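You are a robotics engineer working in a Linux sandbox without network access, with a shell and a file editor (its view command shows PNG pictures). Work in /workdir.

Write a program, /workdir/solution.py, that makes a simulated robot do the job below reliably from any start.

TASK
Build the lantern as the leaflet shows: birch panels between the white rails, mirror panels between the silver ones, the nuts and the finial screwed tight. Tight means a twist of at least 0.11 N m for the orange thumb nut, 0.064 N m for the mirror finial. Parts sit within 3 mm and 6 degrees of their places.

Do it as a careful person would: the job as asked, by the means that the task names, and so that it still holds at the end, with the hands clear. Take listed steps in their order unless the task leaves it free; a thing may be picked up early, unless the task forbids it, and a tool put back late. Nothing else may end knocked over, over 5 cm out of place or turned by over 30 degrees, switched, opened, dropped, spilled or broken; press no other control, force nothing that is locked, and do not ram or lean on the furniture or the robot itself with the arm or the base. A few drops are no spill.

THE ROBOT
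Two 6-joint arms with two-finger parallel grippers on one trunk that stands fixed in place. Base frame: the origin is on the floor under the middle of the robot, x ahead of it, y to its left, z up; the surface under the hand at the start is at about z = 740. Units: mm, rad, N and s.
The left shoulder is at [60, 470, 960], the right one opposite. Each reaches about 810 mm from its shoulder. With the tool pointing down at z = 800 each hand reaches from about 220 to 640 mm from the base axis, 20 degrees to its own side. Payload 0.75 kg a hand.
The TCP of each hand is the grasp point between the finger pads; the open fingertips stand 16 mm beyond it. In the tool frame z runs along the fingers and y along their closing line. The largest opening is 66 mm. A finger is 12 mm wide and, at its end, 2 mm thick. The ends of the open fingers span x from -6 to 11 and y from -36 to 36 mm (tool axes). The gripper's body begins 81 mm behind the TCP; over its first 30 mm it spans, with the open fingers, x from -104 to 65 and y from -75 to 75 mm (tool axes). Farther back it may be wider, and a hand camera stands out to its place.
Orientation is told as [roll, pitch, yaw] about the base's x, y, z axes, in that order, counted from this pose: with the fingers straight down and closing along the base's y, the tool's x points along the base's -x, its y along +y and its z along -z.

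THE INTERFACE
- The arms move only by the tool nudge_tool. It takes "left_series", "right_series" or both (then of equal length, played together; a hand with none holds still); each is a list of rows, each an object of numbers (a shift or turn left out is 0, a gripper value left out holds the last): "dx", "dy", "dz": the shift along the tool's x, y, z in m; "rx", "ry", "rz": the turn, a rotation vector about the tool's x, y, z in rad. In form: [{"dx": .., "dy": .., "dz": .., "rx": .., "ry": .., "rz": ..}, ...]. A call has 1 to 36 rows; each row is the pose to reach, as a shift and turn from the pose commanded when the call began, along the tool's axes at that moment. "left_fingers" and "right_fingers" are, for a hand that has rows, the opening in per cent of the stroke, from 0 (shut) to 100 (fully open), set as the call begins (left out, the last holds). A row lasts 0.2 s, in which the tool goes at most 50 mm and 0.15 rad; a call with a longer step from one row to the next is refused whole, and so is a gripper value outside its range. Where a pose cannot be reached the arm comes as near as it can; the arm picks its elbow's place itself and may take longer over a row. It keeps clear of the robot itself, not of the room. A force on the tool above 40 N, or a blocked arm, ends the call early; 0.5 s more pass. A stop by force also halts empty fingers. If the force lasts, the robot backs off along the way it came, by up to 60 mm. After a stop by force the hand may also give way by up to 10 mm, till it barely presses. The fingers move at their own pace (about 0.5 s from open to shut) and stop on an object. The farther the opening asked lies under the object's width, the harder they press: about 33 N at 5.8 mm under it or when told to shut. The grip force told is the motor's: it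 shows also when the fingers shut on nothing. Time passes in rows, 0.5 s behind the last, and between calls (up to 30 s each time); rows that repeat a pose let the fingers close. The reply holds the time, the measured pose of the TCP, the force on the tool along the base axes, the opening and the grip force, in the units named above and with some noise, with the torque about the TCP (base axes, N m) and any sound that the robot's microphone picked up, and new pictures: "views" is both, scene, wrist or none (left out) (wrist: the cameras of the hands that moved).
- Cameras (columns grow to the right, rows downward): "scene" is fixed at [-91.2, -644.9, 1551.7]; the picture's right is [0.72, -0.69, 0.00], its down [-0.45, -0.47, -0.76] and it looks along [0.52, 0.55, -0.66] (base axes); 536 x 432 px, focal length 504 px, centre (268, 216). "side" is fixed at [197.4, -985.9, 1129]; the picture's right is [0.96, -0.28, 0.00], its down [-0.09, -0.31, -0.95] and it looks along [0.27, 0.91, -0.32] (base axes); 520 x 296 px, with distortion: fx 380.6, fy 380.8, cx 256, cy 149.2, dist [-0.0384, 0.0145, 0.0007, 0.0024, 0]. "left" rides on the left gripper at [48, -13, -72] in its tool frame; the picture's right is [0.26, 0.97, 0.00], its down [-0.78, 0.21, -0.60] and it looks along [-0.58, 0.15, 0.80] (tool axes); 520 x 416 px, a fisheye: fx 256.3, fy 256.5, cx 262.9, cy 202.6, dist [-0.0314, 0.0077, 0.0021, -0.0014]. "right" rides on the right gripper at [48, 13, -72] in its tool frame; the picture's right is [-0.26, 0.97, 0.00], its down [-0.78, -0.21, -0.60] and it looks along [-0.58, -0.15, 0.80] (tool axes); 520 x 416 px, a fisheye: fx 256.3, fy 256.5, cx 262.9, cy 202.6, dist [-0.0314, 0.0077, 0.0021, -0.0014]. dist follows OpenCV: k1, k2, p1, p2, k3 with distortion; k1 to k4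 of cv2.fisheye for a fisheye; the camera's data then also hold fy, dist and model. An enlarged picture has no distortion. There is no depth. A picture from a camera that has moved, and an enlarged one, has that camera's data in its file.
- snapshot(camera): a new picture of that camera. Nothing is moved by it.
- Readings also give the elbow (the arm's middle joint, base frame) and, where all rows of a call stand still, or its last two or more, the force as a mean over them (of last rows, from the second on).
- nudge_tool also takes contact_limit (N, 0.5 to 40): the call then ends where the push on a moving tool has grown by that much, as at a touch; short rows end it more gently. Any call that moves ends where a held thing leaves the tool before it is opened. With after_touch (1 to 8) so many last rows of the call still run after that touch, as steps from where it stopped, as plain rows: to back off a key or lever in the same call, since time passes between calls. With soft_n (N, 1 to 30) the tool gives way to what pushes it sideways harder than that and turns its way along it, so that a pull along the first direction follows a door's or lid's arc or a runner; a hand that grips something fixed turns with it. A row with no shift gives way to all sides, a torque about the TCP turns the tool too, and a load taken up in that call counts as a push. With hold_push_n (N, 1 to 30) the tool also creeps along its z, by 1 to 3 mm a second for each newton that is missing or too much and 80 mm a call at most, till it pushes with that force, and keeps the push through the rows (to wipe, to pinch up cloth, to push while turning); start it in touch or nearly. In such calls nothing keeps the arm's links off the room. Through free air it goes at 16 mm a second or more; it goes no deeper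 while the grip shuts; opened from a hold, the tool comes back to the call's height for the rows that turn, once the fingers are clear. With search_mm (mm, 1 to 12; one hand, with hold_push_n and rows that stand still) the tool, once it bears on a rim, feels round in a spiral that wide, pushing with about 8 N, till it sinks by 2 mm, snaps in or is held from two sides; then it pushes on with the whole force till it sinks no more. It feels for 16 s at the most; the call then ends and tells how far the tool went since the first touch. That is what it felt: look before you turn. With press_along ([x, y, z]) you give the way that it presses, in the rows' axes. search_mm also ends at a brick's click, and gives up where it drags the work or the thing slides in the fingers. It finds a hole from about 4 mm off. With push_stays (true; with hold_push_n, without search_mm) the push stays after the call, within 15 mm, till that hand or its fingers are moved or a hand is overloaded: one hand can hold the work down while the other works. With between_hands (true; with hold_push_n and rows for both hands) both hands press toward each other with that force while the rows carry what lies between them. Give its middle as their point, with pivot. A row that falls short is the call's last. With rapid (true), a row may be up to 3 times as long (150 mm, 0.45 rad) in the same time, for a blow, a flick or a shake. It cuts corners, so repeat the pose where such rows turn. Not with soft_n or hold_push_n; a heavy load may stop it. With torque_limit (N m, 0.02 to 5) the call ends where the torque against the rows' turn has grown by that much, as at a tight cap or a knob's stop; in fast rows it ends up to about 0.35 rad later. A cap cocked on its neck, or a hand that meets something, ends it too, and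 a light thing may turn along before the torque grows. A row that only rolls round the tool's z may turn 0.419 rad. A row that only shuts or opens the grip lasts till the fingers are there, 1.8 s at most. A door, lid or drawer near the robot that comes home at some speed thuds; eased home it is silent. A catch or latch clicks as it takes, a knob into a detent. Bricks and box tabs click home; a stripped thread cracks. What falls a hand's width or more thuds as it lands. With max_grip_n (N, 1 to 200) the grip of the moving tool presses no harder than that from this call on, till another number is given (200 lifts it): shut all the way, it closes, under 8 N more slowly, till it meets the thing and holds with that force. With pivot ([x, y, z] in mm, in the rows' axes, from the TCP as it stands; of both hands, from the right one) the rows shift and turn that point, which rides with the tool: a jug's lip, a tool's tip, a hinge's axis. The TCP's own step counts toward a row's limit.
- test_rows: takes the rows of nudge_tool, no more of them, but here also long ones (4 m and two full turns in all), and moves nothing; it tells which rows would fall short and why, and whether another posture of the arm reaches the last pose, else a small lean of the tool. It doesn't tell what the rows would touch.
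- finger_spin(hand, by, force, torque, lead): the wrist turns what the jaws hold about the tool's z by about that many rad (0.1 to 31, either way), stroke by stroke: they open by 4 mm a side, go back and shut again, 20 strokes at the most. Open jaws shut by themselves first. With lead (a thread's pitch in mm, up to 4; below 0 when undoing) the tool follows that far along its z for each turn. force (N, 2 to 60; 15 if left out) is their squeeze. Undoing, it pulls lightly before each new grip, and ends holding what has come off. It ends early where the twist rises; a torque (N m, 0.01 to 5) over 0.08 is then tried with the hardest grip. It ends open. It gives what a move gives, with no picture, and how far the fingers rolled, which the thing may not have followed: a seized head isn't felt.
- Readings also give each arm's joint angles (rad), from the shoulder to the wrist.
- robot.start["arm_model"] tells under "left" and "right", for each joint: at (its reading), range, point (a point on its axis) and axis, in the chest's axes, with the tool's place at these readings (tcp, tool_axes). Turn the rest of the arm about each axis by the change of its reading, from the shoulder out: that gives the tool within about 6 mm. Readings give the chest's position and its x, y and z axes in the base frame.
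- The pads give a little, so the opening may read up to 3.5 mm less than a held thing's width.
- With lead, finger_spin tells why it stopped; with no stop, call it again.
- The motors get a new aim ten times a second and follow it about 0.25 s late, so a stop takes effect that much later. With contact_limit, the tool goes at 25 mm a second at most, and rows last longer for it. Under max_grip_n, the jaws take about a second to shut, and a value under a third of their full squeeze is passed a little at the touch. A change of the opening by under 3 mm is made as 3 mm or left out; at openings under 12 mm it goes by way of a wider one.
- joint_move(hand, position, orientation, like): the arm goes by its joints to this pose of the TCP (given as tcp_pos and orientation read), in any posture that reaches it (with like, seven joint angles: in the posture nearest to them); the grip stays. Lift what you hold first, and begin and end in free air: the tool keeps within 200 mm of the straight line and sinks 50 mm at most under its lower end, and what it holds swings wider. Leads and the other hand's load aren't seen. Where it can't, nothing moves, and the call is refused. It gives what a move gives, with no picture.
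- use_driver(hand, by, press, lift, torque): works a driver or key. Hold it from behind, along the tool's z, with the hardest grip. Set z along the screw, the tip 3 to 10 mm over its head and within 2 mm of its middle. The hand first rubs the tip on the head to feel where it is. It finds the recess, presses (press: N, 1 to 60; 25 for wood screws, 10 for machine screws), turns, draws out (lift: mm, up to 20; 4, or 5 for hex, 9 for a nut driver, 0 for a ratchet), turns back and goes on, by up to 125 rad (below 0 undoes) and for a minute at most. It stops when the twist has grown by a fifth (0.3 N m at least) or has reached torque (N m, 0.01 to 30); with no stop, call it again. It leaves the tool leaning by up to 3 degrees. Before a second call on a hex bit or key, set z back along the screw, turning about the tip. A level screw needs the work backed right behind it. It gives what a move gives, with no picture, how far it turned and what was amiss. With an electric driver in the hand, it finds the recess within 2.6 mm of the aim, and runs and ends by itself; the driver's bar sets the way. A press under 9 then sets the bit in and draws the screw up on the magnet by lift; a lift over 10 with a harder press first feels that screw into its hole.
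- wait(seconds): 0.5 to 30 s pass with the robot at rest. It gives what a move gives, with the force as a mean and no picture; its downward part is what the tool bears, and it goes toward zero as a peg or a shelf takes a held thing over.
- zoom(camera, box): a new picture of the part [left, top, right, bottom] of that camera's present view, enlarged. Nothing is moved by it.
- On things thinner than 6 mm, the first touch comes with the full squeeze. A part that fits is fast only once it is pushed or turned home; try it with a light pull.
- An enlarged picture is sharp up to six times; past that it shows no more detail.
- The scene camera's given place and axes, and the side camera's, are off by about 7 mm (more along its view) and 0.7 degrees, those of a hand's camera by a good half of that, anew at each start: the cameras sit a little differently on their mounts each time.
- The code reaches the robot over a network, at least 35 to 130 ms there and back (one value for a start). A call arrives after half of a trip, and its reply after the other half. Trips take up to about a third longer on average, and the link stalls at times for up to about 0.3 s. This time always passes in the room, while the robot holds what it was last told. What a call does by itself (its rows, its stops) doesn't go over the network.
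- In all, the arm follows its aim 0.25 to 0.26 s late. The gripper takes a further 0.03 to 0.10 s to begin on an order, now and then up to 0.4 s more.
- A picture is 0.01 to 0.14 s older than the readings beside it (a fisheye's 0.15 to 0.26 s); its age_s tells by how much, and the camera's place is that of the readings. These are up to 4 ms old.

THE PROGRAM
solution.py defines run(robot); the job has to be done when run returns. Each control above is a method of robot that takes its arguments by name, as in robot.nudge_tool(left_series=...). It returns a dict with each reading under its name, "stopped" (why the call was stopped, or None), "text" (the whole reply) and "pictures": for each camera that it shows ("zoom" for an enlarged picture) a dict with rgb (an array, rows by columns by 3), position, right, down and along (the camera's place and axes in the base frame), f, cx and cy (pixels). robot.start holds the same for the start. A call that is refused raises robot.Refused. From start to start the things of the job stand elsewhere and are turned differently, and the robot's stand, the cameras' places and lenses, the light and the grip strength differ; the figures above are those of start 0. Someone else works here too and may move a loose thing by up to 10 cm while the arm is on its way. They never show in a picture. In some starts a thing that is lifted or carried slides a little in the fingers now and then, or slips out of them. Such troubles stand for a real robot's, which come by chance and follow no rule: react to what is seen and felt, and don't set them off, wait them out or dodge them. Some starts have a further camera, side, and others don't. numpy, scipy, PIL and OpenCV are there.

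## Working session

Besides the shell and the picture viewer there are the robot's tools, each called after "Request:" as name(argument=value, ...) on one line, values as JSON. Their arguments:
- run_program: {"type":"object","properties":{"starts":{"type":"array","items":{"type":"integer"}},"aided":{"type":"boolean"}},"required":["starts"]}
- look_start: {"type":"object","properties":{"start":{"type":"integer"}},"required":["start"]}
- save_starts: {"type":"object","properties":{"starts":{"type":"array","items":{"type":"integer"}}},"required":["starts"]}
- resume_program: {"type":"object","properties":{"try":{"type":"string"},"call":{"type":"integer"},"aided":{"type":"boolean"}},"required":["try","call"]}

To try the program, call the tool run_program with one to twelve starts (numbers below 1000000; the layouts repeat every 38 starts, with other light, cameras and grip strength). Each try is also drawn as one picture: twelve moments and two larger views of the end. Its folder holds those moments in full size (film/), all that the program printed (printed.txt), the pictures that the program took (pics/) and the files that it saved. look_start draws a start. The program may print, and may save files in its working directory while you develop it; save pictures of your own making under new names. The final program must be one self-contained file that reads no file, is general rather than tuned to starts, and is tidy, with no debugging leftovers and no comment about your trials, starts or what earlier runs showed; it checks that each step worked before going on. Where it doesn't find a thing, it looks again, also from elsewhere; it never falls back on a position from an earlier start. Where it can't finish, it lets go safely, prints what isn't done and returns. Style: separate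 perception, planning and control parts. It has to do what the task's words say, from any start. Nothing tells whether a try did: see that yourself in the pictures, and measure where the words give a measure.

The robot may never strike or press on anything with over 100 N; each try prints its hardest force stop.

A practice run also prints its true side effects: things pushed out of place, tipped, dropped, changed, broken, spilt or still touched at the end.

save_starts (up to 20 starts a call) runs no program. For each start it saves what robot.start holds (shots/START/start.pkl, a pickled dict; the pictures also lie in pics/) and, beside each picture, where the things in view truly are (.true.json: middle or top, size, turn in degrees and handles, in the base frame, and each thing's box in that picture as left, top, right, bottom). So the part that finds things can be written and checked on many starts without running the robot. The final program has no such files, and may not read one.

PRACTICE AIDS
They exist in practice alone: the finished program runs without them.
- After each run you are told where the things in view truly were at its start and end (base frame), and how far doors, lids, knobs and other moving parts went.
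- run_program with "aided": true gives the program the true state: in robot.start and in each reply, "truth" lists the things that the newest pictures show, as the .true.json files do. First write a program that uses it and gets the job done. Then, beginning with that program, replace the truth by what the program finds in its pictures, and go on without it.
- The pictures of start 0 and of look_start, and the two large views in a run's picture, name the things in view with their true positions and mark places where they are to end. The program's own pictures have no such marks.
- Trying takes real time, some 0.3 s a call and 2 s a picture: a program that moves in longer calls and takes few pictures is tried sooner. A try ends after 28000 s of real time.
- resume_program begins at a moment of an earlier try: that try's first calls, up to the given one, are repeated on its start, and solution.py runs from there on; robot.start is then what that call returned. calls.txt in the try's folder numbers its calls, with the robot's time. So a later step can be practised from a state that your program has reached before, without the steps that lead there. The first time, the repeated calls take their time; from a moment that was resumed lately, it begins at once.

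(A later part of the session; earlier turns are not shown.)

```bash
cd /workdir && cat src/g_finding.py src/h_world.py
```

```text
# ======================================================================
# Perception: finding things
# ======================================================================

# The mat, the table beside it, and two heights for what has fallen on something.
FALL_LEVELS = (0., -10., 7., 15.)


def on_mat(pose):
    """Whether a part stands upright on the mat."""
    return pose[2, 2] > 0.999 and abs(pose[2, 3]) < 2.5


def overhead(view, height, xs, ys):
    """A view redrawn as a map of a level plane, x along the rows, and where that map is valid."""
    size = len(ys), len(xs)
    xs, ys = (cv2.resize(axis[None], (len(axis) // 4, 1))[0] for axis in (xs, ys))
    points = np.stack(np.broadcast_arrays(xs[:, None], ys[None, :], float(height)), -1)
    pixels = view.pixels(apply(inverse(view.pose), points))
    seen = view.sees(points.reshape(-1, 3)).reshape(points.shape[:2])
    return view.sample(cv2.resize(pixels, size)), cv2.resize(cv2.erode(seen.astype(np.uint8), None), size) > 0


def base_candidates(view, level):
    """Poses at which the base's bright rails and ring seem to lie, the likeliest first."""
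    step = 1.5
    grid = np.arange(-300, 300, step)
    xs, ys = grid + view.eye[0], grid + view.eye[1]
    colours, valid = overhead(view, level + RAIL_TOP, xs, ys)
    ridges = cv2.morphologyEx(colours.min(2), cv2.MORPH_TOPHAT, np.ones((7, 7), np.uint8)) * valid
    ridges = cv2.GaussianBlur(np.sqrt(ridges), (0, 0), 1.)
    mean, square = (cv2.blur(image, (97, 97))[48:-48, 48:-48] for image in (ridges, ridges ** 2))
    contrast = np.sqrt(np.maximum(square - mean ** 2, 0) + 1)
    x, y = np.mgrid[-48:49, -48:49] * step
    found = []
    for scale, yaw in itertools.product((0.88, 0.94, 1., 1.06, 1.12), np.arange(-30, 30, 6) * DEG):
        radius, angle = np.hypot(x, y) / scale, (np.arctan2(y, x) - yaw + 30 * DEG) % (60 * DEG) - 30 * DEG
        out, along = radius * np.cos(angle), np.abs(radius * np.sin(angle))
        shape = (radius > RING[0]) & (radius < RING[1])
        for near, far in RAILS:
            shape |= (out > near) & (out < far) & (along < RAIL_HALF)
        shape = cv2.GaussianBlur(shape.astype(np.float32), (0, 0), 1.)
        scores = cv2.matchTemplate(ridges, shape / shape.std(), cv2.TM_CCOEFF) / contrast
        row, column = np.unravel_index(scores.argmax(), scores.shape)
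        middle = np.array([xs[row + 48], ys[column + 48], level + RAIL_TOP])
        found.append((scores.max(), shift(*view.eye + (middle - view.eye) / scale - [0, 0, RAIL_TOP]) @ turn_z(yaw)))
    return [pose for _, pose in sorted(found, key=lambda entry: -entry[0])[:4]]


def find_base(view, level):
    """The base's pose in a view whose camera pose is only roughly known; None if it isn't seen."""
    fits = [fit(BARE_BASE, pose, spread((2, 2, 8), (5, 5, 3)), [view]) for pose in base_candidates(view, level)]
    best = max(fits, key=lambda result: result.match * result.count)
    best = fit(BARE_BASE, best.pose, spread((1, 1, 4), 2), [view])
    return best.pose if best.match > 0.5 and best.count > 150 else None


def long_rods_swapped(views):
    """Whether the long rods stand where the model has the short ones."""
    evidence = np.zeros(2)
    for view, rod in itertools.product(views, range(6)):
        edges = flanks(view.eye, **rod_outline(rod, ROD_TOPS[1] + 6, ROD_TOPS[0] - 2))
        edges = edges[view.sees(edges[:, :3])]
        if len(edges):
            appeal = Trace(view, np.eye(4), edges, np.zeros((6, 6)), 8.).appeal(2.)
            evidence[rod % 2] += appeal[:, appeal.shape[1] // 2].sum()
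    return evidence[1] > evidence[0]


def white_sides(views):
    """The three sides with white rails: their flanks are light, the silver ones mirror the dark plate."""
    shades = [[], []]
    for view, side in itertools.product(views, range(6)):
        eye = apply(turn_z(-side * 60 * DEG), view.eye)
        face, out = (RAILS[1, 1], 1) if eye[0] > SLOT else (RAILS[0, 0], -1)
        if abs(eye[0] - face) > 0.3 * eye[2]:
            spots = box([face + 0.5 * out], np.linspace(-15, 15, 7), [(PLATE_TOP + RAIL_TOP) / 2])
            shades[side % 2] += list(view.colours(apply(turn_z(side * 60 * DEG), spots)).mean(1))
    return list(range(int(np.median(shades[1]) > np.median(shades[0])), 6, 2))


def find_mount(side, pictures):
    """How a hand's camera sits, from the open fingers' outline in several of its pictures."""
    still = dict(pictures[0], rgb=np.mean([picture["rgb"] for picture in pictures], axis=0))
    view = View(still, camera_mount(side), np.zeros((6, 6)))
    outline = Model([], [finger_edges(STROKE)])
    fits = [fit(outline, shift(z=depth), spread((4, 3, 3), 0.5), [view]) for depth in (-9, -3, 3, 9)]
    best = fit(outline, max(fits, key=lambda result: result.match).pose, spread(1.5, 0.5), [view])
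    if best.match < 0.6:
        return None
    mount = inverse(best.pose) @ view.pose
    return mount, adjoint(mount).T @ best.information @ adjoint(mount)


def edge_maps(views, height, xs, ys):
    """The edges at a height, as the views agree on them: maps of their direction and of twice it."""
    maps, cover = np.zeros((4, len(xs), len(ys)), np.float32), 0.3
    for view in views:
        colours, valid = overhead(view, height, xs, ys)
        along_x, along_y = (cv2.Sobel(np.sqrt(colours), cv2.CV_32F, *order) / 10 for order in ((0, 1), (1, 0)))
        steepness = (view.eye[2] - height) / np.sqrt((xs[:, None] - view.eye[0]) ** 2 + (ys - view.eye[1]) ** 2 + 1e4)
        weight = (valid * np.minimum(steepness, 1.5) ** 2).astype(np.float32)
        xx, yy, xy = (np.einsum("ijk,ijk->ij", *pair) for pair in
                      ((along_x, along_x), (along_y, along_y), (along_x, along_y)))
        size = xx + yy + 0.25
        maps[:2] += np.array([along_x @ [1, 1, 1], along_y @ [1, 1, 1]]) * (weight / np.sqrt(3 * size))
        maps[2:] += np.array([xx - yy, 2 * xy]) * (weight / size)
        cover = cover + weight
    return maps / cover


def outline_scores(maps, outline, step):
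    """How well an outline lies on the maps' edges with its origin at each spot."""
    half = int(np.abs(outline[:, :2]).max() / step) + 2
    cells = np.rint(outline[:, :2] / step).astype(int).T + half
    outward, shade = np.arctan2(outline[:, 7], outline[:, 6]), outline[:, 9]
    wanted = np.array([-shade * np.cos(outward), -shade * np.sin(outward),
                       (shade == 0) * np.cos(2 * outward), (shade == 0) * np.sin(2 * outward)])
    kernels = np.zeros((4, 2 * half + 1, 2 * half + 1), np.float32)
    np.add.at(kernels, (slice(None), *cells), wanted / len(outline))
    return sum(cv2.filter2D(plane, -1, kernel, borderType=cv2.BORDER_CONSTANT)
               for plane, kernel in zip(maps, kernels) if kernel.any())


def candidates(rest, level, views, region, count):
    """Spots within the bounds of some points at which a part may rest, with scores, the best first."""
    radius = np.hypot(*rest.outline[:, :2].T).max()
    step = 1.25 if radius < 40 else 2.
    xs, ys = (np.arange(low - radius, high + radius, step) for low, high in zip(region.min(0)[:2], region.max(0)[:2]))
    maps = edge_maps(views, level + rest.outline[0, 2], xs, ys)
    best, best_yaw = np.full(maps.shape[1:], -1., np.float32), np.zeros(maps.shape[1:], np.float32)
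    for yaw in np.arange(0, 2 * np.pi / rest.folds, 2 * step / radius) if rest.folds else [0.]:
        scores = outline_scores(maps, moved(rest.outline, turn_z(yaw)), step)
        best_yaw[scores > best] = yaw
        best = np.maximum(best, scores)
    cells = zip(*np.nonzero((best == maximum_filter(best, 17)) & (best > 0.2)))
    return [(best[row, column], shift(xs[row], ys[column], level) @ turn_z(best_yaw[row, column]))
            for row, column in sorted(cells, key=lambda cell: -best[cell])[:count]]


def resting_cov(kind, pose, doubt, flat):
    """How far a resting part may be off a pose: by `doubt` mm aside and, unless it rests `flat`, up and aslant."""
    points = apply(pose, kind.skin)
    low, high = points.min(0), points.max(0)
    rise, tilt = (0.6, 0.3) if flat else (3., 3.)
    cov = spread((doubt, doubt, rise), (tilt, tilt, 2 * doubt / (high - low)[:2].max() / DEG))
    return carry(inverse(pose) @ shift(*(low + high)[:2] / 2, low[2]), cov)


def fit_resting(kind, guess, views, doubt, flat):
    """Fits a resting part to the three nearest of the views that have it in sight."""
    points = apply(guess, kind.lasting[:, :3])
    near = sorted(views, key=lambda view: np.linalg.norm(view.eye - points.mean(0)))
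    near = list(itertools.islice((view for view in near if view.sees(points).mean() > 0.7), 3))
    return fit(kind, guess, resting_cov(kind, guess, doubt, flat), near)


def find_parts(kind, views, region, count, levels):
    """Likely poses of parts of a kind, each with a merit between 0 and 2.

    A part stands on the mat, unless levels are given to which it may have fallen.
    """
    found = []
    for rest, level in itertools.product(kind.rests, levels) if levels else [(kind.rests[0], 0.)]:
        for score, spot in candidates(rest, level, views, region, count + 2 if levels else 3 * count + 3):
            result = fit_resting(kind, spot @ rest.pose, views, 1.5, flat=level <= 0)
            if result.match > 0.42:
                pose = levelled(result.pose @ inverse(rest.pose), level) @ rest.pose if level <= 0 else result.pose
                found.append((score + result.match - 0.1 * (level != 0), pose))
    return found


def whiteness(panel, views):
    """The share of a panel's faces that looks white: much of a birch panel's, little of a mirror's."""
    shares = []
    for view in views:
        eye = apply(inverse(panel), view.eye)
        spots = box([2.5 * np.sign(eye[0])], np.linspace(-18, 18, 7), np.linspace(30, 85, 8))
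        colours = view.colours(apply(panel, spots))
        if abs(eye[0]) > 0.12 * np.linalg.norm(eye) and len(colours) > 20:
            shares.append(((colours.min(1) > 0.8 * colours.max(1)) & (colours.min(1) > 70)).mean())
    return np.median(shares) if shares else 0.3


def find_things(views, region, wanted, known, levels):
    """The parts in a region, as pairs of kind and pose: at most the wanted numbers.

    They are taken by their merit, and none may run into another or into the known solids.
    """
    counts = Counter()
    for kind, count in wanted.items():
        counts[BIRCH if kind in PANELS else kind] += count
    found = [(merit, kind, pose) for kind, count in counts.items()
             for merit, pose in find_parts(kind, views, region, count, levels)]
    things, left = [], Counter(wanted)
    for merit, kind, pose in sorted(found, key=lambda entry: -entry[0]):
        if kind in PANELS and whiteness(pose, views) < 0.6:
            kind = MIRROR
        note("found", kind.name, merit, pose[:3, 3], pose[2, 2], left[kind], known.distance(apply(pose, kind.skin)).min())
        if merit > 0.95 and left[kind] > 0 and known.distance(apply(pose, kind.skin)).min() > (-3.5 if levels else -1):
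            things.append((kind, pose))
            known = Solids.join([known, Solids.of([apply(pose, kind.skin)])])
            left[kind] -= 1
    return things


def fit_seen(kind, guess, view):
    """Fits a resting part as one camera sees it: the camera's own error goes into the part's pose."""
    exact = copy.copy(view)
    exact.cov = spread(0.05, 0.02)
    cov = resting_cov(kind, guess, 3., on_mat(guess)) + carry(inverse(guess) @ view.pose, view.cov)
    result = fit(kind, guess, cov, [exact])
    if result.match < 0.7:
        result = fit_again(result, kind, [shift(*aside) @ guess for aside in corners(6, 6., 0.)], cov, [exact])
    return result


def fit_held(kind, tool, in_hand, views):
    """Fits a part that a hand holds; it may have slid down in the fingers."""
    guess, pads = tool @ in_hand, inverse(in_hand) @ shift(*PAD)
    result = fit(kind, guess, carry(pads, spread((1.8, 0.8, 1.8), (1.5, 2.5, 1.5))), views)
    slid = [shift(z=-drop) @ guess for drop in (-5, 0, 6, 12, 18)]
    return fit_again(result, kind, slid, carry(pads, spread((3, 1, 3), (1.5, 5, 1.5))), views)


def fit_placed(kind, guess, views):
    """Fits a part that was put in a place; it may have stuck higher up."""
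    cov = spread((1, 1, 2), 1.5)
    result = fit(kind, guess, cov, views)
    if result.match < 0.7:
        result = fit_again(result, kind, [shift(z=rise) @ guess for rise in (0, 5, 10, 15)], 3 * cov, views)
    return result


# ======================================================================
# Planning: what stands where, and free ways through it
# ======================================================================

class Trouble(Exception):
    """A step didn't work."""


class Hopeless(Exception):
    """The job can't be finished."""


class Blocked(Trouble):
    """An arm has no free way."""


class Lost(Trouble):
    """A part isn't where it was thought to be."""

    def __init__(self, thing, text):
        super().__init__(text)
        self.thing = thing


class Thing:
    """Something on the table. It is `placed` once it is a part of the lantern."""

    def __init__(self, kind, pose, placed=False):
        self.kind, self.pose, self.placed = kind, pose, placed

    @property
    def skin(self):
        return apply(self.pose, self.kind.skin)

    @property
    def solids(self):
        return self.kind.solids.at(self.pose)


Load = namedtuple("Load", "thing in_hand grasp")
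Hand = namedtuple("Hand", "side q opening load")


class World:
    """The things on the table, and how much room they and the other arm leave a hand."""

    LEAFLET_FOOT, LEAFLET_LEAN = 205., 0.3
    ARM_RADIUS = 40.
    CLUTTER, OVER_ALL = 14., 140.
    MAT_NEAR = -160.

    def __init__(self, calibration):
        self.calibration = calibration
        self.things = [Thing(BASE, np.eye(4), placed=True)]

    def from_robot(self, ahead, aside, up):
        """A point given from the middle of the base along the robot's axes."""
        return self.calibration.root[:3, :3] @ (ahead, aside, up)

    def loose(self, kind):
        return [thing for thing in self.things if thing.kind is kind and not thing.placed]

    def placed(self, kind=None):
        return [thing for thing in self.things if thing.placed and kind in (None, thing.kind)]

    def solids(self, without=()):
        return Solids.join([thing.solids for thing in self.things if thing not in without])

    def arm_points(self, hand):
        """Points on a hand and what it holds, and points along the middle of its arm."""
        tool = self.calibration.tool(hand.side, hand.q)
        joints = apply(self.calibration.root, chain(hand.side, hand.q)[1])
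        skin = [apply(tool, hand_skin(hand.side, hand.opening))]
        if hand.load:
            skin.append(apply(tool @ hand.load.in_hand, hand.load.thing.kind.skin))
        return np.vstack(skin), np.vstack([np.linspace(joints[1], joints[2], 8), np.linspace(joints[2], joints[3], 10)])

    def room(self, side, others=(), without=()):
        return Room(self, side, others, without)


class Room:
    """Tells for one hand how far it, and what it holds, would be from everything else."""

    FAR = 30.
    PALM_MARGIN, OTHER_ARM_MARGIN = 5., 20.

    def __init__(self, world, side, others, without):
        self.world, self.side, self.calibration = world, side, world.calibration
        self.points = np.vstack([thing.skin for thing in world.things if thing not in without])
        self.others = [world.arm_points(hand) for hand in others]
        self.ahead = self.calibration.root[:3, 0]

    def readings(self, tool):
        """The joints' readings for a pose of the tool; None unless they are well within range."""
        q = self.calibration.readings(self.side, tool)
        return q if q is not None and (q > JOINT_LOW).all() and (q < JOINT_HIGH).all() else None

    def _distance(self, solids, points):
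        low, high = solids.points.min(0) - self.FAR, solids.points.max(0) + self.FAR
        points = points[((points > low) & (points < high)).all(1)]
        return solids.distance(points).min() if len(points) else self.FAR

    def clearance(self, tool, opening, load=None, low=False):
        """The least gap round the hand at a pose. If `low`, the fingers may come down to the mat."""
        palm, front = PALM[self.side].grown(self.PALM_MARGIN).at(tool), fingers(opening).at(tool)
        if load:
            front = Solids.join([front, load.thing.kind.solids.at(tool @ load.in_hand)])
        solids = Solids.join([palm, front])
        behind = solids.points @ self.ahead - World.LEAFLET_LEAN * solids.points[:, 2]
        gaps = [self.FAR, palm.points[:, 2].min() - World.CLUTTER, World.LEAFLET_FOOT - behind.max(),
                self._distance(solids, self.points)]
        if not low:
            gaps.append(front.points[:, 2].min() - World.CLUTTER)
        return min(gaps + self._gaps_to_others(solids))

    def _gaps_to_others(self, solids):
        return [gap_ for skin, links in self.others for gap_ in
                (solids.distance(links).min() - World.ARM_RADIUS - self.OTHER_ARM_MARGIN,
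                 self._distance(solids.grown(self.OTHER_ARM_MARGIN / 2), skin))]

    def crowded(self, tool):
        """Whether the other arm would be too near with the hand at a pose."""
        return min(self._gaps_to_others(hand_solids(self.side, STROKE).at(tool))) < 15

    def climb(self, q, opening, load):
        """Postures straight up from one, till the hand and its load are over all or the reach ends."""
        tool = self.calibration.tool(self.side, q)
        lowest = self.world.arm_points(Hand(self.side, q, opening, load))[0][:, 2].min()
        path = [q]
        for rise in np.arange(15, World.OVER_ALL - lowest + 15, 15):
            higher = self.readings(shift(z=rise) @ tool)
            if higher is None or np.abs(higher - path[-1]).max() > 0.2:
                break
            path.append(higher)
        return path

    def route(self, start, end, opening, load=None, margin=18.):
        """A way between two postures: straight up, across in joint space, and straight down.

        The middle is lifted at the shoulder where it has to be.
        """
        def gap_at(q):
            return self.clearance(self.calibration.tool(self.side, q), opening, load)

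        def free(a, b):
            size, done = np.abs(b - a) @ LEVERS, 0.
            gap_a, gap_b = (gap_at(q) if any(q is end for end in ends) else margin + 2 for q in (a, b))
            while done < size:
                room = gap_at(a + (b - a) * done / size)
                if room < min(margin, gap_a - 2 + 0.1 * done, gap_b - 2 + 0.1 * (size - done)):
                    return False
                done += max(12., 1.3 * room)
            return True

        def exits(q):
            path = self.climb(q, opening, load)
            least = min(margin, gap_at(q)) - 2
            path = path[:1] + list(itertools.takewhile(lambda higher: gap_at(higher) > least, path[1:]))
            return [path, path[:1]] if len(path) > 1 else [path]

        ends = [start, end]
        if np.abs(end - start) @ LEVERS < 150 and free(start, end):
            return [end]
        lifts = (0., 0.12, 0.25, 0.4, 0.6)
        for up, down in itertools.product(exits(start), exits(end)):
            ends = [up[-1], down[-1]]
            for extra in sorted(itertools.product(lifts, lifts), key=sum):
                a, b = (q - [0, lift, 0, 0, 0, 0] if lift else q for q, lift in zip(ends, extra))
                if free(a, b) and free(ends[0], a) and free(b, ends[1]):
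                    return up[1:] + [a, b] + down[::-1]
        return None


def camera_aimed(side, target, distance, orientation):
    """The tool's pose at which the camera has a target well clear of the fingers."""
    ray = np.array([-0.29, -0.12 * SIGN[side], 0.95])
    return shift(*target) @ orientation @ shift(*-(camera_mount(side)[:3, 3] + distance * ray))


def bearing_from(room, target):
    """The azimuth in which a hand's shoulder has a place."""
    return heading(np.asarray(target) - room.calibration.shoulder(room.side))


def look_posture(room, target, distance, swing=0., tilt=0., roll=0.):
    """A free posture for looking at a place, as near as may be to the one wished for; or None."""
    changes = itertools.product((0, 25, -25, 50, -50), (0, 8, -8, 16, 24, 32, 40, 50), (0, 40, 90))
    for aside, lower, back in sorted(changes, key=lambda c: abs(c[0]) / 2 + abs(c[1]) + c[2] / 4):
        orientation = lean(bearing_from(room, target) + swing + aside * DEG, tilt + lower * DEG, roll)
        tool = camera_aimed(room.side, target, distance + back, orientation)
        q = room.readings(tool)
        if q is not None and room.clearance(tool, STROKE) > 20:
            return q
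    return None


def watch_posture(room, points, blockers, across):
    """A free posture whose camera has the points well in sight, looking across another line of sight."""
    target, options = points.mean(0), []
    for swing, tilt, distance in itertools.product(range(-60, 61, 20), (15, 30, 42, 52), (190, 230, 290)):
        tool = camera_aimed(room.side, target, distance, lean(bearing_from(room, target) + swing * DEG, tilt * DEG))
        q = room.readings(tool)
        if q is not None:
            options.append((watch_merit(tool @ camera_mount(room.side), points, blockers, across) - abs(swing) / 200,
                            tool, q))
    for merit, tool, q in sorted(options, key=lambda option: -option[0]):
        if room.clearance(tool, STROKE) > 18:
            return merit, q
    return None


def watch_merit(camera, points, blockers, across):
    ray = points.mean(0) - camera[:3, 3]
    distance = np.linalg.norm(ray)
    return 4 * (~blockers.hide(camera[:3, 3], points)).mean() - 1.5 * (ray @ across / distance) ** 2 - distance / 200
```

```bash
cd /workdir && cat src/i_grasps.py src/k_control.py
```

```text
# ======================================================================
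# Planning: which hand takes a part, and how
# ======================================================================

# How a hand stands at a place: the part's pose and the tool's, the open fingers' width and, on a
# thread, the angle through which it can turn from there.
Stance = namedtuple("Stance", "cost side grasp pose tool opening sweep", defaults=[0.])
Move = namedtuple("Move", "cost thing take place put")
# By how much the open fingers are wider than the part, and the least gap that they leave to anything.
Leeway = namedtuple("Leeway", "play gap")

TO_TAKE, TO_TAKE_WEDGED = Leeway(18., 2.), Leeway(8., -3.)
TO_LEAVE, TO_LEAVE_AS_HELD = Leeway(10., 0.8), Leeway(10., -1.)
WORST_COST, DETOUR_COST = 20., 2.
SWEEP_STEP, LEAST_SWEEP = 10 * DEG, 40 * DEG


def along(pose, aside, up):
    """The shift that takes a part from its place to a point of the way out."""
    return shift(*aside * pose[:3, 0] + [0, 0, up])


def strain(q):
    """How awkward a posture is: stretched out, twisted, or with the wrist nearly straight."""
    return max(0., q[1] - 1.13) * 20 + max(0., 0.95 - q[2]) * 3 + max(0., 0.6 - q[4]) * 4 + abs(q[3]) * 0.4 + abs(q[5]) * 0.15


def least_gap(room, tools, opening, enough):
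    """The least gap round the hand along straight lines through some poses."""
    least = np.inf
    for start, end in zip(tools, tools[1:]):
        done, length = 0., gap(start, end)[0]
        while least >= enough and done < length:
            here = room.clearance(blend(start, end, done / length), opening, low=True)
            least, done = min(least, here), done + max(5., 1.5 * here)
    return least


def plain_stances(room, place, grasp, opening):
    """The stances at a place that the arm can reach."""
    for turn, skew, drop in itertools.product(place.turns, place.skews, place.drops):
        pose = shift(z=drop) @ place.pose @ turn
        tool = pose @ grasp.tool @ shift(*PAD) @ turn_x(skew) @ shift(*-PAD)
        low = room.readings(tool)
        high = None if low is None else room.readings(along(pose, *place.way[-1]) @ tool)
        if high is not None and np.abs(high - low).max() < 1.:
            yield Stance(max(strain(low), strain(high)) + abs(skew) * 12 + drop / 3, room.side, grasp, pose, tool, opening)


def sweeping_stances(room, place, grasp):
    """The stances on a thread from which the hand can turn clockwise through a free sweep."""
    kind, count = place.kind, round(2 * np.pi / SWEEP_STEP)
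    opening = 2 * kind.radius + TO_LEAVE.play + 2
    poses = [place.pose @ turn_z(-step * SWEEP_STEP) for step in range(count)]
    postures = []
    for tool in (pose @ grasp.tool for pose in poses):
        q, high = room.readings(tool), room.readings(shift(z=place.way[-1][1]) @ tool)
        good = q is not None and high is not None and q[1] < 1.18 and q[2] > 0.55 and q[4] > 0.35 and abs(q[5]) < 2.75
        postures.append(q if good and room.clearance(shift(z=2) @ tool, opening, low=True) > 2.5 else None)
    joined = [a is not None and b is not None and np.abs(a - b).max() < 0.5
              for a, b in zip(postures, postures[1:] + postures[:1])]
    period = round(count / kind.folds) if kind.folds else 1
    for first in (step for step in range(count) if joined[step] and not joined[step - 1]):
        steps = (joined * 2).index(False, first) - first
        pose, sweep = poses[(first + steps % period // 2) % count], (steps - steps % period) * SWEEP_STEP
        if sweep >= LEAST_SWEEP:
            yield Stance(3 / sweep, room.side, grasp, pose, pose @ grasp.tool, opening, sweep)


def stance(room, place, grasp, leeway, limit=np.inf):
    """The best way to stand at a place with a grasp, at a cost under a limit; None if there is none."""
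    if place.kind.thread and place.mouth:
        options = sweeping_stances(room, place, grasp)
    else:
        options = plain_stances(room, place, grasp, min(grasp.width + leeway.play, STROKE))
    best = None
    for option in sorted(options, key=lambda option: option.cost):
        if option.cost >= limit:
            break
        tool = option.tool
        least = least_gap(room, [tool, shift(z=place.way[-1][1]) @ tool], option.opening, leeway.gap)
        if least >= leeway.gap and len(place.way) > 1:
            tools = [tool] + [along(option.pose, *step) @ tool for step in place.way]
            least = min(least, least_gap(room, tools, grasp.width, leeway.gap))
        cost = option.cost + max(0., 7 - least) * 0.15 + max(0., 2 - least)
        if least >= leeway.gap and cost < limit:
            best, limit = option._replace(cost=cost), cost
    return best


def plan_move(rooms, starts, place, leeway, limit):
    """The easiest way for one hand to carry a part to a place; `starts` maps parts to their places."""
    best = None
    for grasp, room in itertools.product(place.kind.grasps, rooms):
        if grasp.cost >= limit:
            break
        put = stance(room, place, grasp, TO_LEAVE, limit - grasp.cost)
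        for thing, start in starts.items() if put else ():
            take = stance(room, start, grasp, leeway, 2 * (limit - grasp.cost - put.cost))
            if take:
                limit = grasp.cost + put.cost + take.cost / 2
                best = Move(limit, thing, take, place, put)
    return best


def stopovers(world, kind):
    """Free places on the mat where a part may stand till it is taken anew, those that suit both arms first."""
    solids = world.solids()
    spots = [world.from_robot(ahead, aside, 0) for ahead in range(-135, 100, 35) for aside in range(-280, 281, 35)
             if ahead - kind.radius > World.MAT_NEAR]
    spots = [spot for spot in spots if solids.distance(np.array([spot + [0, 0, 5]]))[0] > kind.radius + 38]
    spots.sort(key=lambda spot: max(np.linalg.norm(spot - world.calibration.shoulder(side)) for side in SIDES))
    yaws = np.arange(0, 360 / kind.folds, 30) * DEG if kind.folds else [0.]
    return [Place(kind, shift(*spot) @ turn_z(yaw), kind.turns, [(0, 45)]) for spot in spots[:12:2] for yaw in yaws]


def in_lantern(pose):
    return np.hypot(*pose[:2, 3]) < PLATE_RADIUS


def sits_in(seat, pose):
    """Whether a part at a pose is well within what its seat allows."""
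    off, period = inverse(seat.pose) @ pose, 2 * np.pi / (seat.kind.folds or 360)
    yaw = (heading(off[:2, 0]) + period / 2) % period - period / 2
    return np.linalg.norm(off[:3, 3]) < 2.6 and abs(yaw) < 4.5 * DEG and off[2, 2] > np.cos(4.5 * DEG)


def way_in(place, put):
    """A part's poses on the way to its place, the place itself last."""
    return [along(put.pose, *step) @ put.pose for step in reversed(place.way)] + [put.pose]


def last_look(place, put):
    """The pose on the way in at which a part is measured: the last before it comes close to anything."""
    return way_in(place, put)[max(0, len(place.way) - 2)]


def pickup(kind, pose):
    """Where a loose part is, as a place to take it from. A panel may be taken askew from its holder."""
    turns = kind.turns if pose[2, 2] > 0.7 else kind.lying_turns
    if in_lantern(pose):
        return Place(kind, pose, turns, [(0, max(30., ROD_TOPS[0] + 5 - pose[2, 3]))])
    if kind in PANELS and on_mat(pose):
        return Place(kind, pose, turns, [(0, 36)], skews=np.array([0, -4, 4, -8, 8]) * DEG)
    return Place(kind, pose, turns, [(0, 50)])


def plan_detour(rooms, world, starts, seat, leeway, limit):
    """The first leg of the easiest way to a seat by a stopover. Its cost is that of both legs."""
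    best = None
    for stop in stopovers(world, seat.kind):
        second = plan_move(rooms, {None: stop}, seat, TO_TAKE, limit - 0.5)
        first = second and plan_move(rooms, starts, stop, leeway, limit - second.cost)
        if first:
            best = first._replace(cost=first.cost + second.cost)
            limit = best.cost - 0.5
    return best


def plan_next(world, seat):
    """Which loose part goes to a seat, and its next move: straight there if that is easy enough."""
    rooms, things = [world.room(side) for side in SIDES], world.loose(seat.kind)
    in_the_way = [thing for thing in things if in_lantern(thing.pose)]
    starts = {thing: pickup(thing.kind, thing.pose) for thing in in_the_way or things}
    for leeway in (TO_TAKE, TO_TAKE_WEDGED):
        best = plan_move(rooms, starts, seat, leeway, WORST_COST)
        if best is None or best.cost > DETOUR_COST + 1.2:
            best = plan_detour(rooms, world, starts, seat, leeway, best.cost - DETOUR_COST if best else WORST_COST) or best
        if best:
            return best
    raise Trouble("no way to bring the %s to its place" % seat.kind.name)


def plan_put(world, side, load, places):
    """The first of some places to which a hand can bring what it holds, and its stance there."""
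    room, grasp = world.room(side), load.grasp._replace(tool=inverse(load.in_hand))
    for place in places:
        put = stance(room, place, grasp, TO_LEAVE_AS_HELD)
        if put:
            return place, put
    raise Trouble("no place for the %s as it is held" % load.thing.kind.name)


# ======================================================================
# Control: the arms
# ======================================================================

class Link:
    """Passes calls on to the robot and keeps the newest readings."""

    def __init__(self, robot):
        self.robot, self.reply = robot, robot.start

    def call(self, name, **arguments):
        try:
            reply = getattr(self.robot, name)(**arguments)
        except self.robot.Refused as refusal:
            raise Trouble("the robot refused %s: %s" % (name, refusal))
        if "left_tcp_pos" in reply:
            self.reply = reply
        return reply

    def pose(self, side):
        roll, pitch, yaw = self.reply[side + "_orientation"]
        return shift(*self.reply[side + "_tcp_pos"]) @ turn_z(yaw) @ turn_y(pitch) @ turn_x(roll) @ TOOL_DOWN

    def joints(self, side):
        """The joints' readings, refined by the reading of the tool's pose."""
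        q = np.delete(self.reply[side + "_joint angles"], 2)
        weights = 1 / np.r_[[0.17] * 3, [0.8e-3] * 3]
        slopes = jacobian(side, q) * weights[:, None]
        miss = to_twist(inverse(forward(side, q)) @ self.pose(side)) * weights
        return q + np.linalg.solve(slopes.T @ slopes + np.eye(6) / 0.6e-3 ** 2, slopes.T @ miss)


class Play:
    """How far each joint rests from its command: it sags, and friction holds it back.

    `bearing` is 1 or -1 for a joint that is being dragged one way or the other.
    """

    SAG = np.array([0, 3.0, 2.2, 6., 6., 6.]) * 1e-3
    FRICTION = np.array([1.5, 3., 6., 4., 4., 5.]) * 1e-3
    FRICTION_UNDER_LOAD = np.array([0, 1.7, 0, 0, 0, 0]) * 1e-3
    TAKE_UP = 1.2e-3

    def __init__(self, side):
        self.side, self.bearing = side, np.zeros(6)

    def lag(self, q):
        torques = weight_torques(self.side, q)
        return self.SAG * torques - self.bearing * (self.FRICTION + self.FRICTION_UNDER_LOAD * np.abs(torques))

    def command(self, previous, q):
        """The command that takes the joints on from one posture to the next."""
        self.bearing = np.clip(self.bearing + (q - previous) / self.TAKE_UP, -1, 1)
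        return q - self.lag(q)


class Drive:
    """Moves one arm so that its joints' readings follow a path.

    The robot takes steps from its last command, so that command is kept count of. After a stop it
    is only guessed, and the drive isn't `sure` till it is restarted.
    """

    ROW_TIME, ROW_STEP, SPIN = 0.2, np.array([49, 0.147]), 0.68

    def __init__(self, link, side):
        self.link, self.side, self.play = link, side, Play(side)
        self.goal = self.command = self.q
        self.sure = False

    @property
    def q(self):
        return self.link.joints(self.side)

    @property
    def opening(self):
        return self.link.reply[self.side + "_gripper_width"]

    def _rest_at(self, q):
        self.play.bearing[:] = 0
        self.goal, self.command = q, q - self.play.lag(q)

    def restart(self, q):
        """Commands a posture outright. For free air."""
        self._rest_at(q)
        aim = forward(self.side, self.command)
        r = aim @ TOOL_DOWN
        orientation = [np.arctan2(r[2, 1], r[2, 2]), -np.arcsin(r[2, 0]), np.arctan2(r[1, 0], r[0, 0])]
        reply = self.link.call("joint_move", hand=self.side, position=aim[:3, 3].tolist(),
                               orientation=[float(angle) for angle in orientation], like=np.insert(q, 2, 0).tolist())
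        self.sure = not reply["stopped"]

    def timed(self, path, speed, spin):
        """One posture a row along a path, gently gaining and losing speed."""
        path = np.array([self.goal] + list(path))
        path = np.vstack([path[:1]] + [np.linspace(a, b, 2 + int(np.abs(b - a).max() / 0.08))[1:]
                                       for a, b in zip(path, path[1:])])
        tools = [forward(self.side, q) for q in path]
        steps = np.c_[[gap(a, b) for a, b in zip(tools, tools[1:])], np.abs(np.diff(path, axis=0)).max(1)]
        limits = np.array([speed, spin, 1.6 * spin]) * self.ROW_TIME
        rows = np.r_[0, np.cumsum((steps / limits).max(1) + 1e-9)]
        for count in itertools.count(max(1, int(rows[-1]))):
            middles = np.arange(count) + 0.5
            paces = np.minimum(1, np.minimum(middles / 1.5, (count - middles) / 2))
            if paces.sum() >= rows[-1]:
                marks = np.cumsum(paces) / paces.sum() * rows[-1]
                return list(np.array([np.interp(marks, rows, column) for column in path.T]).T)

    def _nudge(self, twists, opening=None, **options):
        rows = [dict(zip(("dx", "dy", "dz", "rx", "ry", "rz"), (twist / [1e3, 1e3, 1e3, 1, 1, 1]).tolist()))
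                for twist in twists]
        if opening is not None:
            options[self.side + "_fingers"] = float(np.clip(100 * opening / STROKE, 0, 100))
        reply = self.link.call("nudge_tool", **{self.side + "_series": rows}, **options)
        if reply["stopped"]:
            self._rest_at(self.q)
            self.sure = False
        return reply

    def send(self, postures, **options):
        """Plays one posture a row. Returns the last reply; after a stop the rest is left out."""
        commands = [self.play.command(*pair) for pair in zip([self.goal, *postures], postures)]
        self.goal = postures[-1]
        return self._command(commands, **options)

    def _command(self, commands, **options):
        aims, self.command = [forward(self.side, self.command)], commands[-1]
        for command in commands:
            aim = forward(self.side, command)
            parts = int(max(np.array(gap(aims[-1], aim)) / self.ROW_STEP) / (3 if options.get("rapid") else 1)) + 1
            aims += [blend(aims[-1], aim, part / parts) for part in range(1, parts + 1)]
        while True:
            twists = [to_twist(inverse(aims[0]) @ aim) for aim in aims[1:37]]
            twists = list(itertools.takewhile(lambda twist: np.linalg.norm(twist[3:]) < 2.9, twists))
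            reply, aims = self._nudge(twists, **options), aims[len(twists):]
            if reply["stopped"] or len(aims) == 1:
                return reply

    def follow(self, path, speed=220., spin=None, wait=0, rest=0, **options):
        """Follows a path of postures. It may wait for some rows before that, and rest for some after."""
        spin = spin or min(self.SPIN, speed / 90)
        if spin > self.SPIN:
            options["rapid"] = True
        postures = self.timed(path, speed, spin)
        return self.send([self.goal] * wait + postures + postures[-1:] * rest, **options)

    def work_fingers(self, opening, **options):
        return self._nudge([np.zeros(6)], opening, **options)

    def trim(self, step, rows=1):
        """Turns some joints by a small step from where they are, and lets the others rest.

        A joint that has stuck harder than expected gets its step on top of its last command.
        """
        self.goal, self.play.bearing = self.q + step, np.sign(step)
        expected, further = self.goal - self.play.lag(self.goal), self.command + step
        end = np.where(step * (further - expected) > 0, further, expected)
        start = np.where(step == 0, end, self.command + np.sign(step) * np.maximum(abs(end - self.command) - abs(step), 0))
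        return self._command(list(np.linspace(start, end, rows + 1)[1:]))

    def relax(self):
        """Takes any push off, by commanding the posture that the arm is in."""
        self.play.bearing[:] = 0
        self.goal = self.q
        return self.send([self.goal])
```

```bash
cd /workdir && cat src/l_arm.py src/m_start.py
```

```text
class Arm:
    """One arm with its hand and camera, working in the world's axes."""

    PAD_GIVE = 4.5

    def __init__(self, link, side, world):
        self.link, self.side, self.world = link, side, world
        self.drive = Drive(link, side)
        self.lens = View(link.robot.start["pictures"][side])
        self.other = self.load = None

    @property
    def calibration(self):
        return self.world.calibration

    @property
    def tool(self):
        return self.calibration.tool(self.side, self.drive.q)

    @property
    def goal(self):
        return self.calibration.tool(self.side, self.drive.goal)

    @property
    def held(self):
        """The pose of what the hand holds."""
        return self.tool @ self.load.in_hand

    def holding(self, pose):
        """The tool's pose at which what the hand holds is at a pose."""
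        return pose @ inverse(self.load.in_hand)

    @property
    def hand(self):
        return Hand(self.side, self.drive.q, self.drive.opening, self.load)

    def room(self, *without, alone=False):
        return self.world.room(self.side, [] if alone else [self.other.hand], without)

    def readings(self, tool):
        q = self.calibration.readings(self.side, tool)
        if q is None:
            raise Trouble("a pose is out of reach")
        return q

    def line(self, *tools):
        """The postures along straight lines through poses of the tool."""
        path = []
        for start, end in zip((self.goal, *tools), tools):
            count = int(max(np.array(gap(start, end)) / [8, 0.05])) + 1
            path += [self.readings(blend(start, end, step / count)) for step in range(1, count + 1)]
        return path

    def feels(self, width):
        """Whether the shut fingers have something of a width between them."""
        return self.drive.opening > max(1., width - self.PAD_GIVE)

    def _check(self, reply):
        """Raises what went wrong in a move, if anything did."""
        if self.load and not self.feels(self.load.grasp.width):
            lost, self.load = self.load.thing, None
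            lost.pose = self.tool
            raise Lost(lost, "the %s slipped out of the fingers" % lost.kind.name)
        if reply["stopped"]:
            raise Trouble("the %s arm was stopped: %s" % (self.side, reply["stopped"]))

    def follow(self, path, **options):
        self._check(self.drive.follow(path, **options))

    def glide(self, *tools, **options):
        """Goes along straight lines through poses of the tool."""
        self.follow(self.line(*tools), **options)

    def travel(self, q, opening=None, **options):
        """Goes to a posture by a free way."""
        widest = max(self.drive.opening, opening or 0)
        route = self.room().route(self.drive.goal, q, widest, self.load)
        if route is None:
            raise Blocked("no free way for the %s arm" % self.side)
        self.follow(route, opening=opening, **options)
        off = np.abs(self.drive.q - q).max()
        note("travel", self.side, len(route), off * 1e3, self.drive.sure)
        if off > 0.04 or not self.drive.sure:
            self.drive.restart(q)

    def _step_to(self, point, target):
        """The turns of the three big joints that take a point of the hand to a target."""
        q, step = self.drive.q, np.zeros(6)
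        for _ in range(3):
            tool = self.calibration.tool(self.side, q + step)
            slopes = tool[:3, :3] @ (adjoint(shift(*-point)) @ jacobian(self.side, q + step))[:3, :3]
            step[:3] += np.linalg.solve(slopes, target - apply(tool, point))
        return step, slopes

    def aim(self, point, target, hover, tolerance, tries=8):
        """Sets a point of the hand over a target, so that the shoulder alone can take it there.

        Only the shoulder moves without jerks, and the wrist's joints are the worst.
        """
        for _ in range(tries):
            step, slopes = self._step_to(point, target)
            sideways = slopes[:2] - np.outer(slopes[:2, 1], slopes[2] / slopes[2, 1])
            misses = np.linalg.norm(sideways, axis=0) * np.abs(step[:3])
            height = slopes[2, 1] * -step[1]
            note("aim", self.side, misses * np.sign(step[:3]), height)
            step[:3] *= misses > np.array([0.7, np.inf, 1.]) * tolerance
            if abs(height - hover) > hover / 2:
                step[1] = (hover - height) / slopes[2, 1]
            if not step.any():
                break
            self._check(self.drive.trim(step))

    def dip(self, point, height):
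        """Takes a point of the hand to a height with the shoulder alone."""
        here = apply(self.tool, point)
        rate = self._step_to(point, here)[1][2, 1]
        step = np.array([0, (height - here[2]) / rate, 0, 0, 0, 0])
        self._check(self.drive.trim(step, rows=1 + int(abs(height - here[2]) / 4)))

    def grip(self, force=FULL_GRIP):
        self.drive.work_fingers(0., max_grip_n=force)

    def let_go(self, opening):
        self.load = None
        self.drive.work_fingers(opening)

    def back_out(self):
        """Goes straight up from wherever the hand is."""
        self.drive.relax()
        self.drive.follow(self.room(alone=True).climb(self.drive.goal, self.drive.opening, self.load), speed=60.)

    def twist(self, axis):
        """The torque that is read about the vertical through a point (N m), the joints' friction included."""
        force, torque = (self.calibration.root[:3, :3] @ self.link.reply[self.side + name]
                         for name in ("_force", "_wrist_torque"))
        return (torque + np.cross(self.tool[:3, 3] - axis, force) / 1000)[2]

    def view_of(self, picture):
        q = self.drive.q
        tool = self.calibration.tool(self.side, q)
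        blockers = [fingers(self.drive.opening).grown(1.5).at(tool),
                    hand_solids(self.other.side, self.other.drive.opening).grown(1.5).at(self.other.tool)]
        view = View(picture, tool @ self.calibration.mount[self.side], self.calibration.camera_cov(self.side, q),
                    Solids.join(blockers))
        view.side, view.q = self.side, q
        return view

    def wide_picture(self):
        return self.link.call("snapshot", camera=self.side)["pictures"][self.side]

    def wide_view(self):
        return self.view_of(self.wide_picture())

    def close_view(self, points):
        """An enlarged view that takes in the given points, as far as the camera can."""
        pixels = self.lens.pixels(apply(inverse(self.calibration.camera(self.side, self.drive.q)), points))
        size = np.array(self.lens.rgb.shape[1::-1])
        low, high = np.clip(pixels.min(0), 0, size), np.clip(pixels.max(0), 0, size)
        half = np.clip((high - low).max() / 2 + 6, 42, size.min() / 2)
        middle = np.clip((low + high) / 2, half, size - half)
        frame = np.r_[middle - half, middle + half].tolist()
        return self.view_of(self.link.call("zoom", camera=self.side, box=frame)["pictures"]["zoom"])


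class Screw:
    """Turns a threaded part down stroke by stroke, clockwise as seen from above.

    `angle` is how far the hand has turned within its sweep and `left` how far the part has yet to
    turn, both in degrees. The last strokes end with the fingers slipping, so the grip sets the twist.
    """

    CATCH, TEST, OVERRUN = 60, 30, 540
    PUSH, RAISE = 5., 1.5
    FAST, SLOW = 1.4, 0.4

    def __init__(self, arm, put):
        self.arm, self.put, self.kind, self.grasp = arm, put, arm.load.thing.kind, arm.load.grasp
        self.thread, self.hold, self.sweep = self.kind.thread, inverse(arm.load.in_hand), round(put.sweep / DEG)
        self.angle, self.left = 0, self.thread.turn

    def pose(self, angle, left):
        return shift(z=self.thread.pitch * max(left, 0) / 360) @ self.put.pose @ turn_z(-angle * DEG)

    def tool(self, over):
        return shift(z=over) @ self.pose(self.angle, self.left) @ self.hold

    def _swing(self, angle, left, over, **options):
        count = 2 + abs(angle - self.angle) // 6
        steps = np.linspace((self.angle, self.left), (angle, left), count)
        path = [self.arm.readings(shift(z=over) @ self.pose(*step) @ self.hold) for step in steps]
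        self.angle, self.left = angle, left
        self.arm.follow(path, **options)

    def start(self):
        """Turns the part a little under a light push, for the thread to catch."""
        by = min(self.CATCH, self.sweep)
        self._swing(by, self.left - by, -self.PUSH, speed=80.)

    def turn(self, by, spin):
        """Grips the part and turns it on."""
        by = min(by, self.sweep - self.angle)
        wait = 2 if self.thread.grip == FULL_GRIP else 4
        self._swing(self.angle + by, self.left - by, 0., spin=spin, wait=wait, opening=0., max_grip_n=self.thread.grip)
        note("stroke", self.angle, self.left, self.arm.drive.opening, self.arm.twist(self.put.pose[:3, 3]), (self.arm.tool @ inverse(self.hold))[:3, 3] - self.pose(self.angle, self.left)[:3, 3])
        if not self.arm.feels(self.grasp.width):
            raise Trouble("the fingers came off the %s" % self.kind.name)

    def turn_back(self):
        """Lets go, and turns back to the first angle at which the fingers fit on the part again."""
        self.hold = self.grasp.tool
        angle = self.angle % (360 // self.kind.folds) if self.kind.folds else 0
        self._swing(angle, self.left, self.RAISE, spin=self.FAST, wait=2, opening=self.put.opening)
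        note("back", (self.arm.tool @ inverse(self.hold))[:3, 3] - self.pose(self.angle, self.left)[:3, 3])

    def run_down(self):
        wrist = np.linalg.norm(apply(self.hold, (0, 0, -HAND))[:2])
        while self.left > 0:
            if self.angle == self.sweep:
                self.turn_back()
            self.turn(self.left, min(self.FAST, np.sqrt(110 / (wrist + 1))))

    def tighten_round(self):
        """Tight once two short strokes have taken the twist, over what the same stroke reads with open fingers."""
        axis, passed = self.put.pose[:3, 3], 0
        self.turn_back()
        self._swing(self.TEST, self.left, 0., spin=self.SLOW)
        idle = self.arm.twist(axis)
        while passed < 2 and self.left > -self.OVERRUN:
            self.turn_back()
            self.turn(self.TEST, self.SLOW)
            note("twist", self.arm.twist(axis) - idle, idle)
            passed += self.arm.twist(axis) - idle > self.thread.twist
        return passed == 2

    def tighten_square(self):
        """Tight once the part stays behind and its corners force the fingers apart."""
        while self.left > -self.OVERRUN:
            if self.angle == self.sweep:
                self.turn_back()
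            self.turn(self.TEST, self.SLOW)
            if self.arm.drive.opening > self.grasp.width + 1.5:
                return True
        return False

    def drive_home(self):
        self.run_down()
        if not (self.tighten_square() if self.kind.folds else self.tighten_round()):
            raise Trouble("the %s doesn't get tight" % self.kind.name)


# ======================================================================
# The job: getting one's bearings
# ======================================================================

MAT_LEVEL = 750.
# Swing, tilt and roll of the tool (degrees) and the camera's distance for the views of the base.
CALIBRATION_VIEWS = ((0, 15, 0, 250), (0, 15, 70, 230), (-10, 25, 130, 230), (35, 30, -20, 240),
                     (0, 15, -70, 230), (-35, 30, 20, 240), (0, 42, 0, 250))


class Bench:
    """Both arms, and what is known about the table."""

    def __init__(self, robot):
        self.link = Link(robot)
        self.world = World(Calibration(shift(450, 0, MAT_LEVEL)))
        self.arms = {side: Arm(self.link, side, self.world) for side in SIDES}
        self.arms["left"].other, self.arms["right"].other = self.arms["right"], self.arms["left"]

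    @property
    def calibration(self):
        return self.world.calibration

    @staticmethod
    def high_posture(side, swing, reach, tilt):
        """A posture high over the table, swung from straight ahead toward the other arm."""
        azimuth = SIGN[side] * swing * DEG
        place = SHOULDER[side] + [reach * np.cos(azimuth), reach * np.sin(azimuth), 50]
        return backward(side, shift(*place) @ lean(azimuth, tilt * DEG))

    def park(self, arm):
        arm.travel(self.high_posture(arm.side, 25, 330, 5))

    def go(self, arm, q, then=(), **options):
        """Takes an arm to a posture. The other gives way if it bars that, or the tool's poses after it."""
        room = arm.room()
        if any(room.crowded(tool) for tool in (self.calibration.tool(arm.side, q), *then)):
            self.park(arm.other)
        try:
            arm.travel(q, **options)
        except Blocked:
            self.park(arm.other)
            arm.travel(q, **options)

    def wake(self):
        for side, arm in self.arms.items():
            arm.drive.restart(self.high_posture(side, 25, 330, 5))

    def spot_base(self, arm):
        """Looks for the base from high up. Returns the view, and the base's pose in it."""
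        for swing, reach, tilt in ((52, 520, 20), (35, 500, 15), (70, 540, 25), (50, 400, 10), (52, 600, 35)):
            arm.drive.follow([self.high_posture(arm.side, swing, reach, tilt)], opening=STROKE, rest=2)
            view = arm.wide_view()
            view.cov = np.zeros((6, 6))
            base = find_base(view, 0.)
            if base is not None:
                return view, base
        raise Trouble("the base isn't to be seen")

    def adopt_base(self, view, base):
        """Makes the base's axes the world's, with the long rods where the model has them."""
        view = copy.copy(view)
        view.pose, view.blockers = inverse(base) @ view.pose, view.blockers.at(inverse(base))
        if long_rods_swapped([view]):
            base = base @ turn_z(60 * DEG)
        base = inverse(self.calibration.root) @ base
        self.world.calibration = Calibration(shift(*base[:2, 3], MAT_LEVEL) @ turn_z(heading(base[:2, 0])))

    def anchor(self, view, doubtful=None):
        """Corrects a view's camera pose by the lantern in it, and learns from that. True if it could.

        A `doubtful` thing is left out of the lantern, and so is what may lie behind it.
        """
        loose, root = [thing for thing in self.world.things if not thing.placed], self.calibration.root
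        lantern = Assembly([thing for thing in self.world.placed() if thing is not doubtful])
        probe = view.among(*(thing.solids for thing in loose), *([doubtful.solids.grown(2)] if doubtful else []))
        probe.cov = np.zeros((6, 6))
        result = fit(lantern, np.eye(4), carry(view.pose, view.cov), [probe])
        note("anchor", view.side, result.match, result.count, to_twist(result.pose) / [1, 1, 1, DEG, DEG, DEG])
        keep("anchor", views=[probe], kind=lantern, pose=result.pose, guess=np.eye(4), cov=carry(view.pose, view.cov)) if len(self.world.placed()) > 1 else None
        if result.match < 0.48 or result.count < 50:
            return False
        view.pose, view.blockers = inverse(result.pose) @ view.pose, view.blockers.at(inverse(result.pose))
        view.cov = carry(inverse(view.pose), result.cov)
        self.calibration.saw_base(view.side, view.q, view.pose,
                                  adjoint(view.pose).T @ result.information @ adjoint(view.pose))
        for thing in loose:
            thing.pose = self.calibration.root @ inverse(root) @ thing.pose
        return True

    def renewed(self, view):
        """A view with its camera's pose as the calibration now has it."""
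        pose = self.calibration.camera(view.side, view.q)
        view = copy.copy(view)
        view.blockers = view.blockers.at(pose @ inverse(view.pose))
        view.pose, view.cov = pose, self.calibration.camera_cov(view.side, view.q)
        return view

    def calibrate(self, arm, first):
        """Shows an arm's camera the base from several sides. Returns those views."""
        view, base = self.spot_base(arm)
        camera = inverse(base) @ view.pose
        if first:
            self.adopt_base(view, base)
        expected = self.calibration.camera(arm.side, view.q)
        camera = min((turn_z(k * 60 * DEG) @ camera for k in range(6)), key=lambda pose: gap(pose, expected)[1])
        self.calibration.saw_base(arm.side, view.q, camera, np.linalg.inv(carry(inverse(camera), spread(0.6, 0.4))))
        views, pictures = [], []
        for swing, tilt, roll, distance in CALIBRATION_VIEWS:
            q = look_posture(arm.room(), (0, 0, PLATE_TOP), distance, *np.array([swing, tilt, roll]) * DEG)
            if q is not None:
                arm.travel(q, rest=1)
                pictures.append(arm.wide_picture())
                view = arm.view_of(pictures[-1])
                if self.anchor(view):
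                    views.append(view)
        mount = find_mount(arm.side, pictures) if len(views) >= 4 else None
        if mount is None:
            raise Trouble("the %s camera could not be calibrated" % arm.side)
        self.calibration.saw_fingers(arm.side, *mount)
        return views
```

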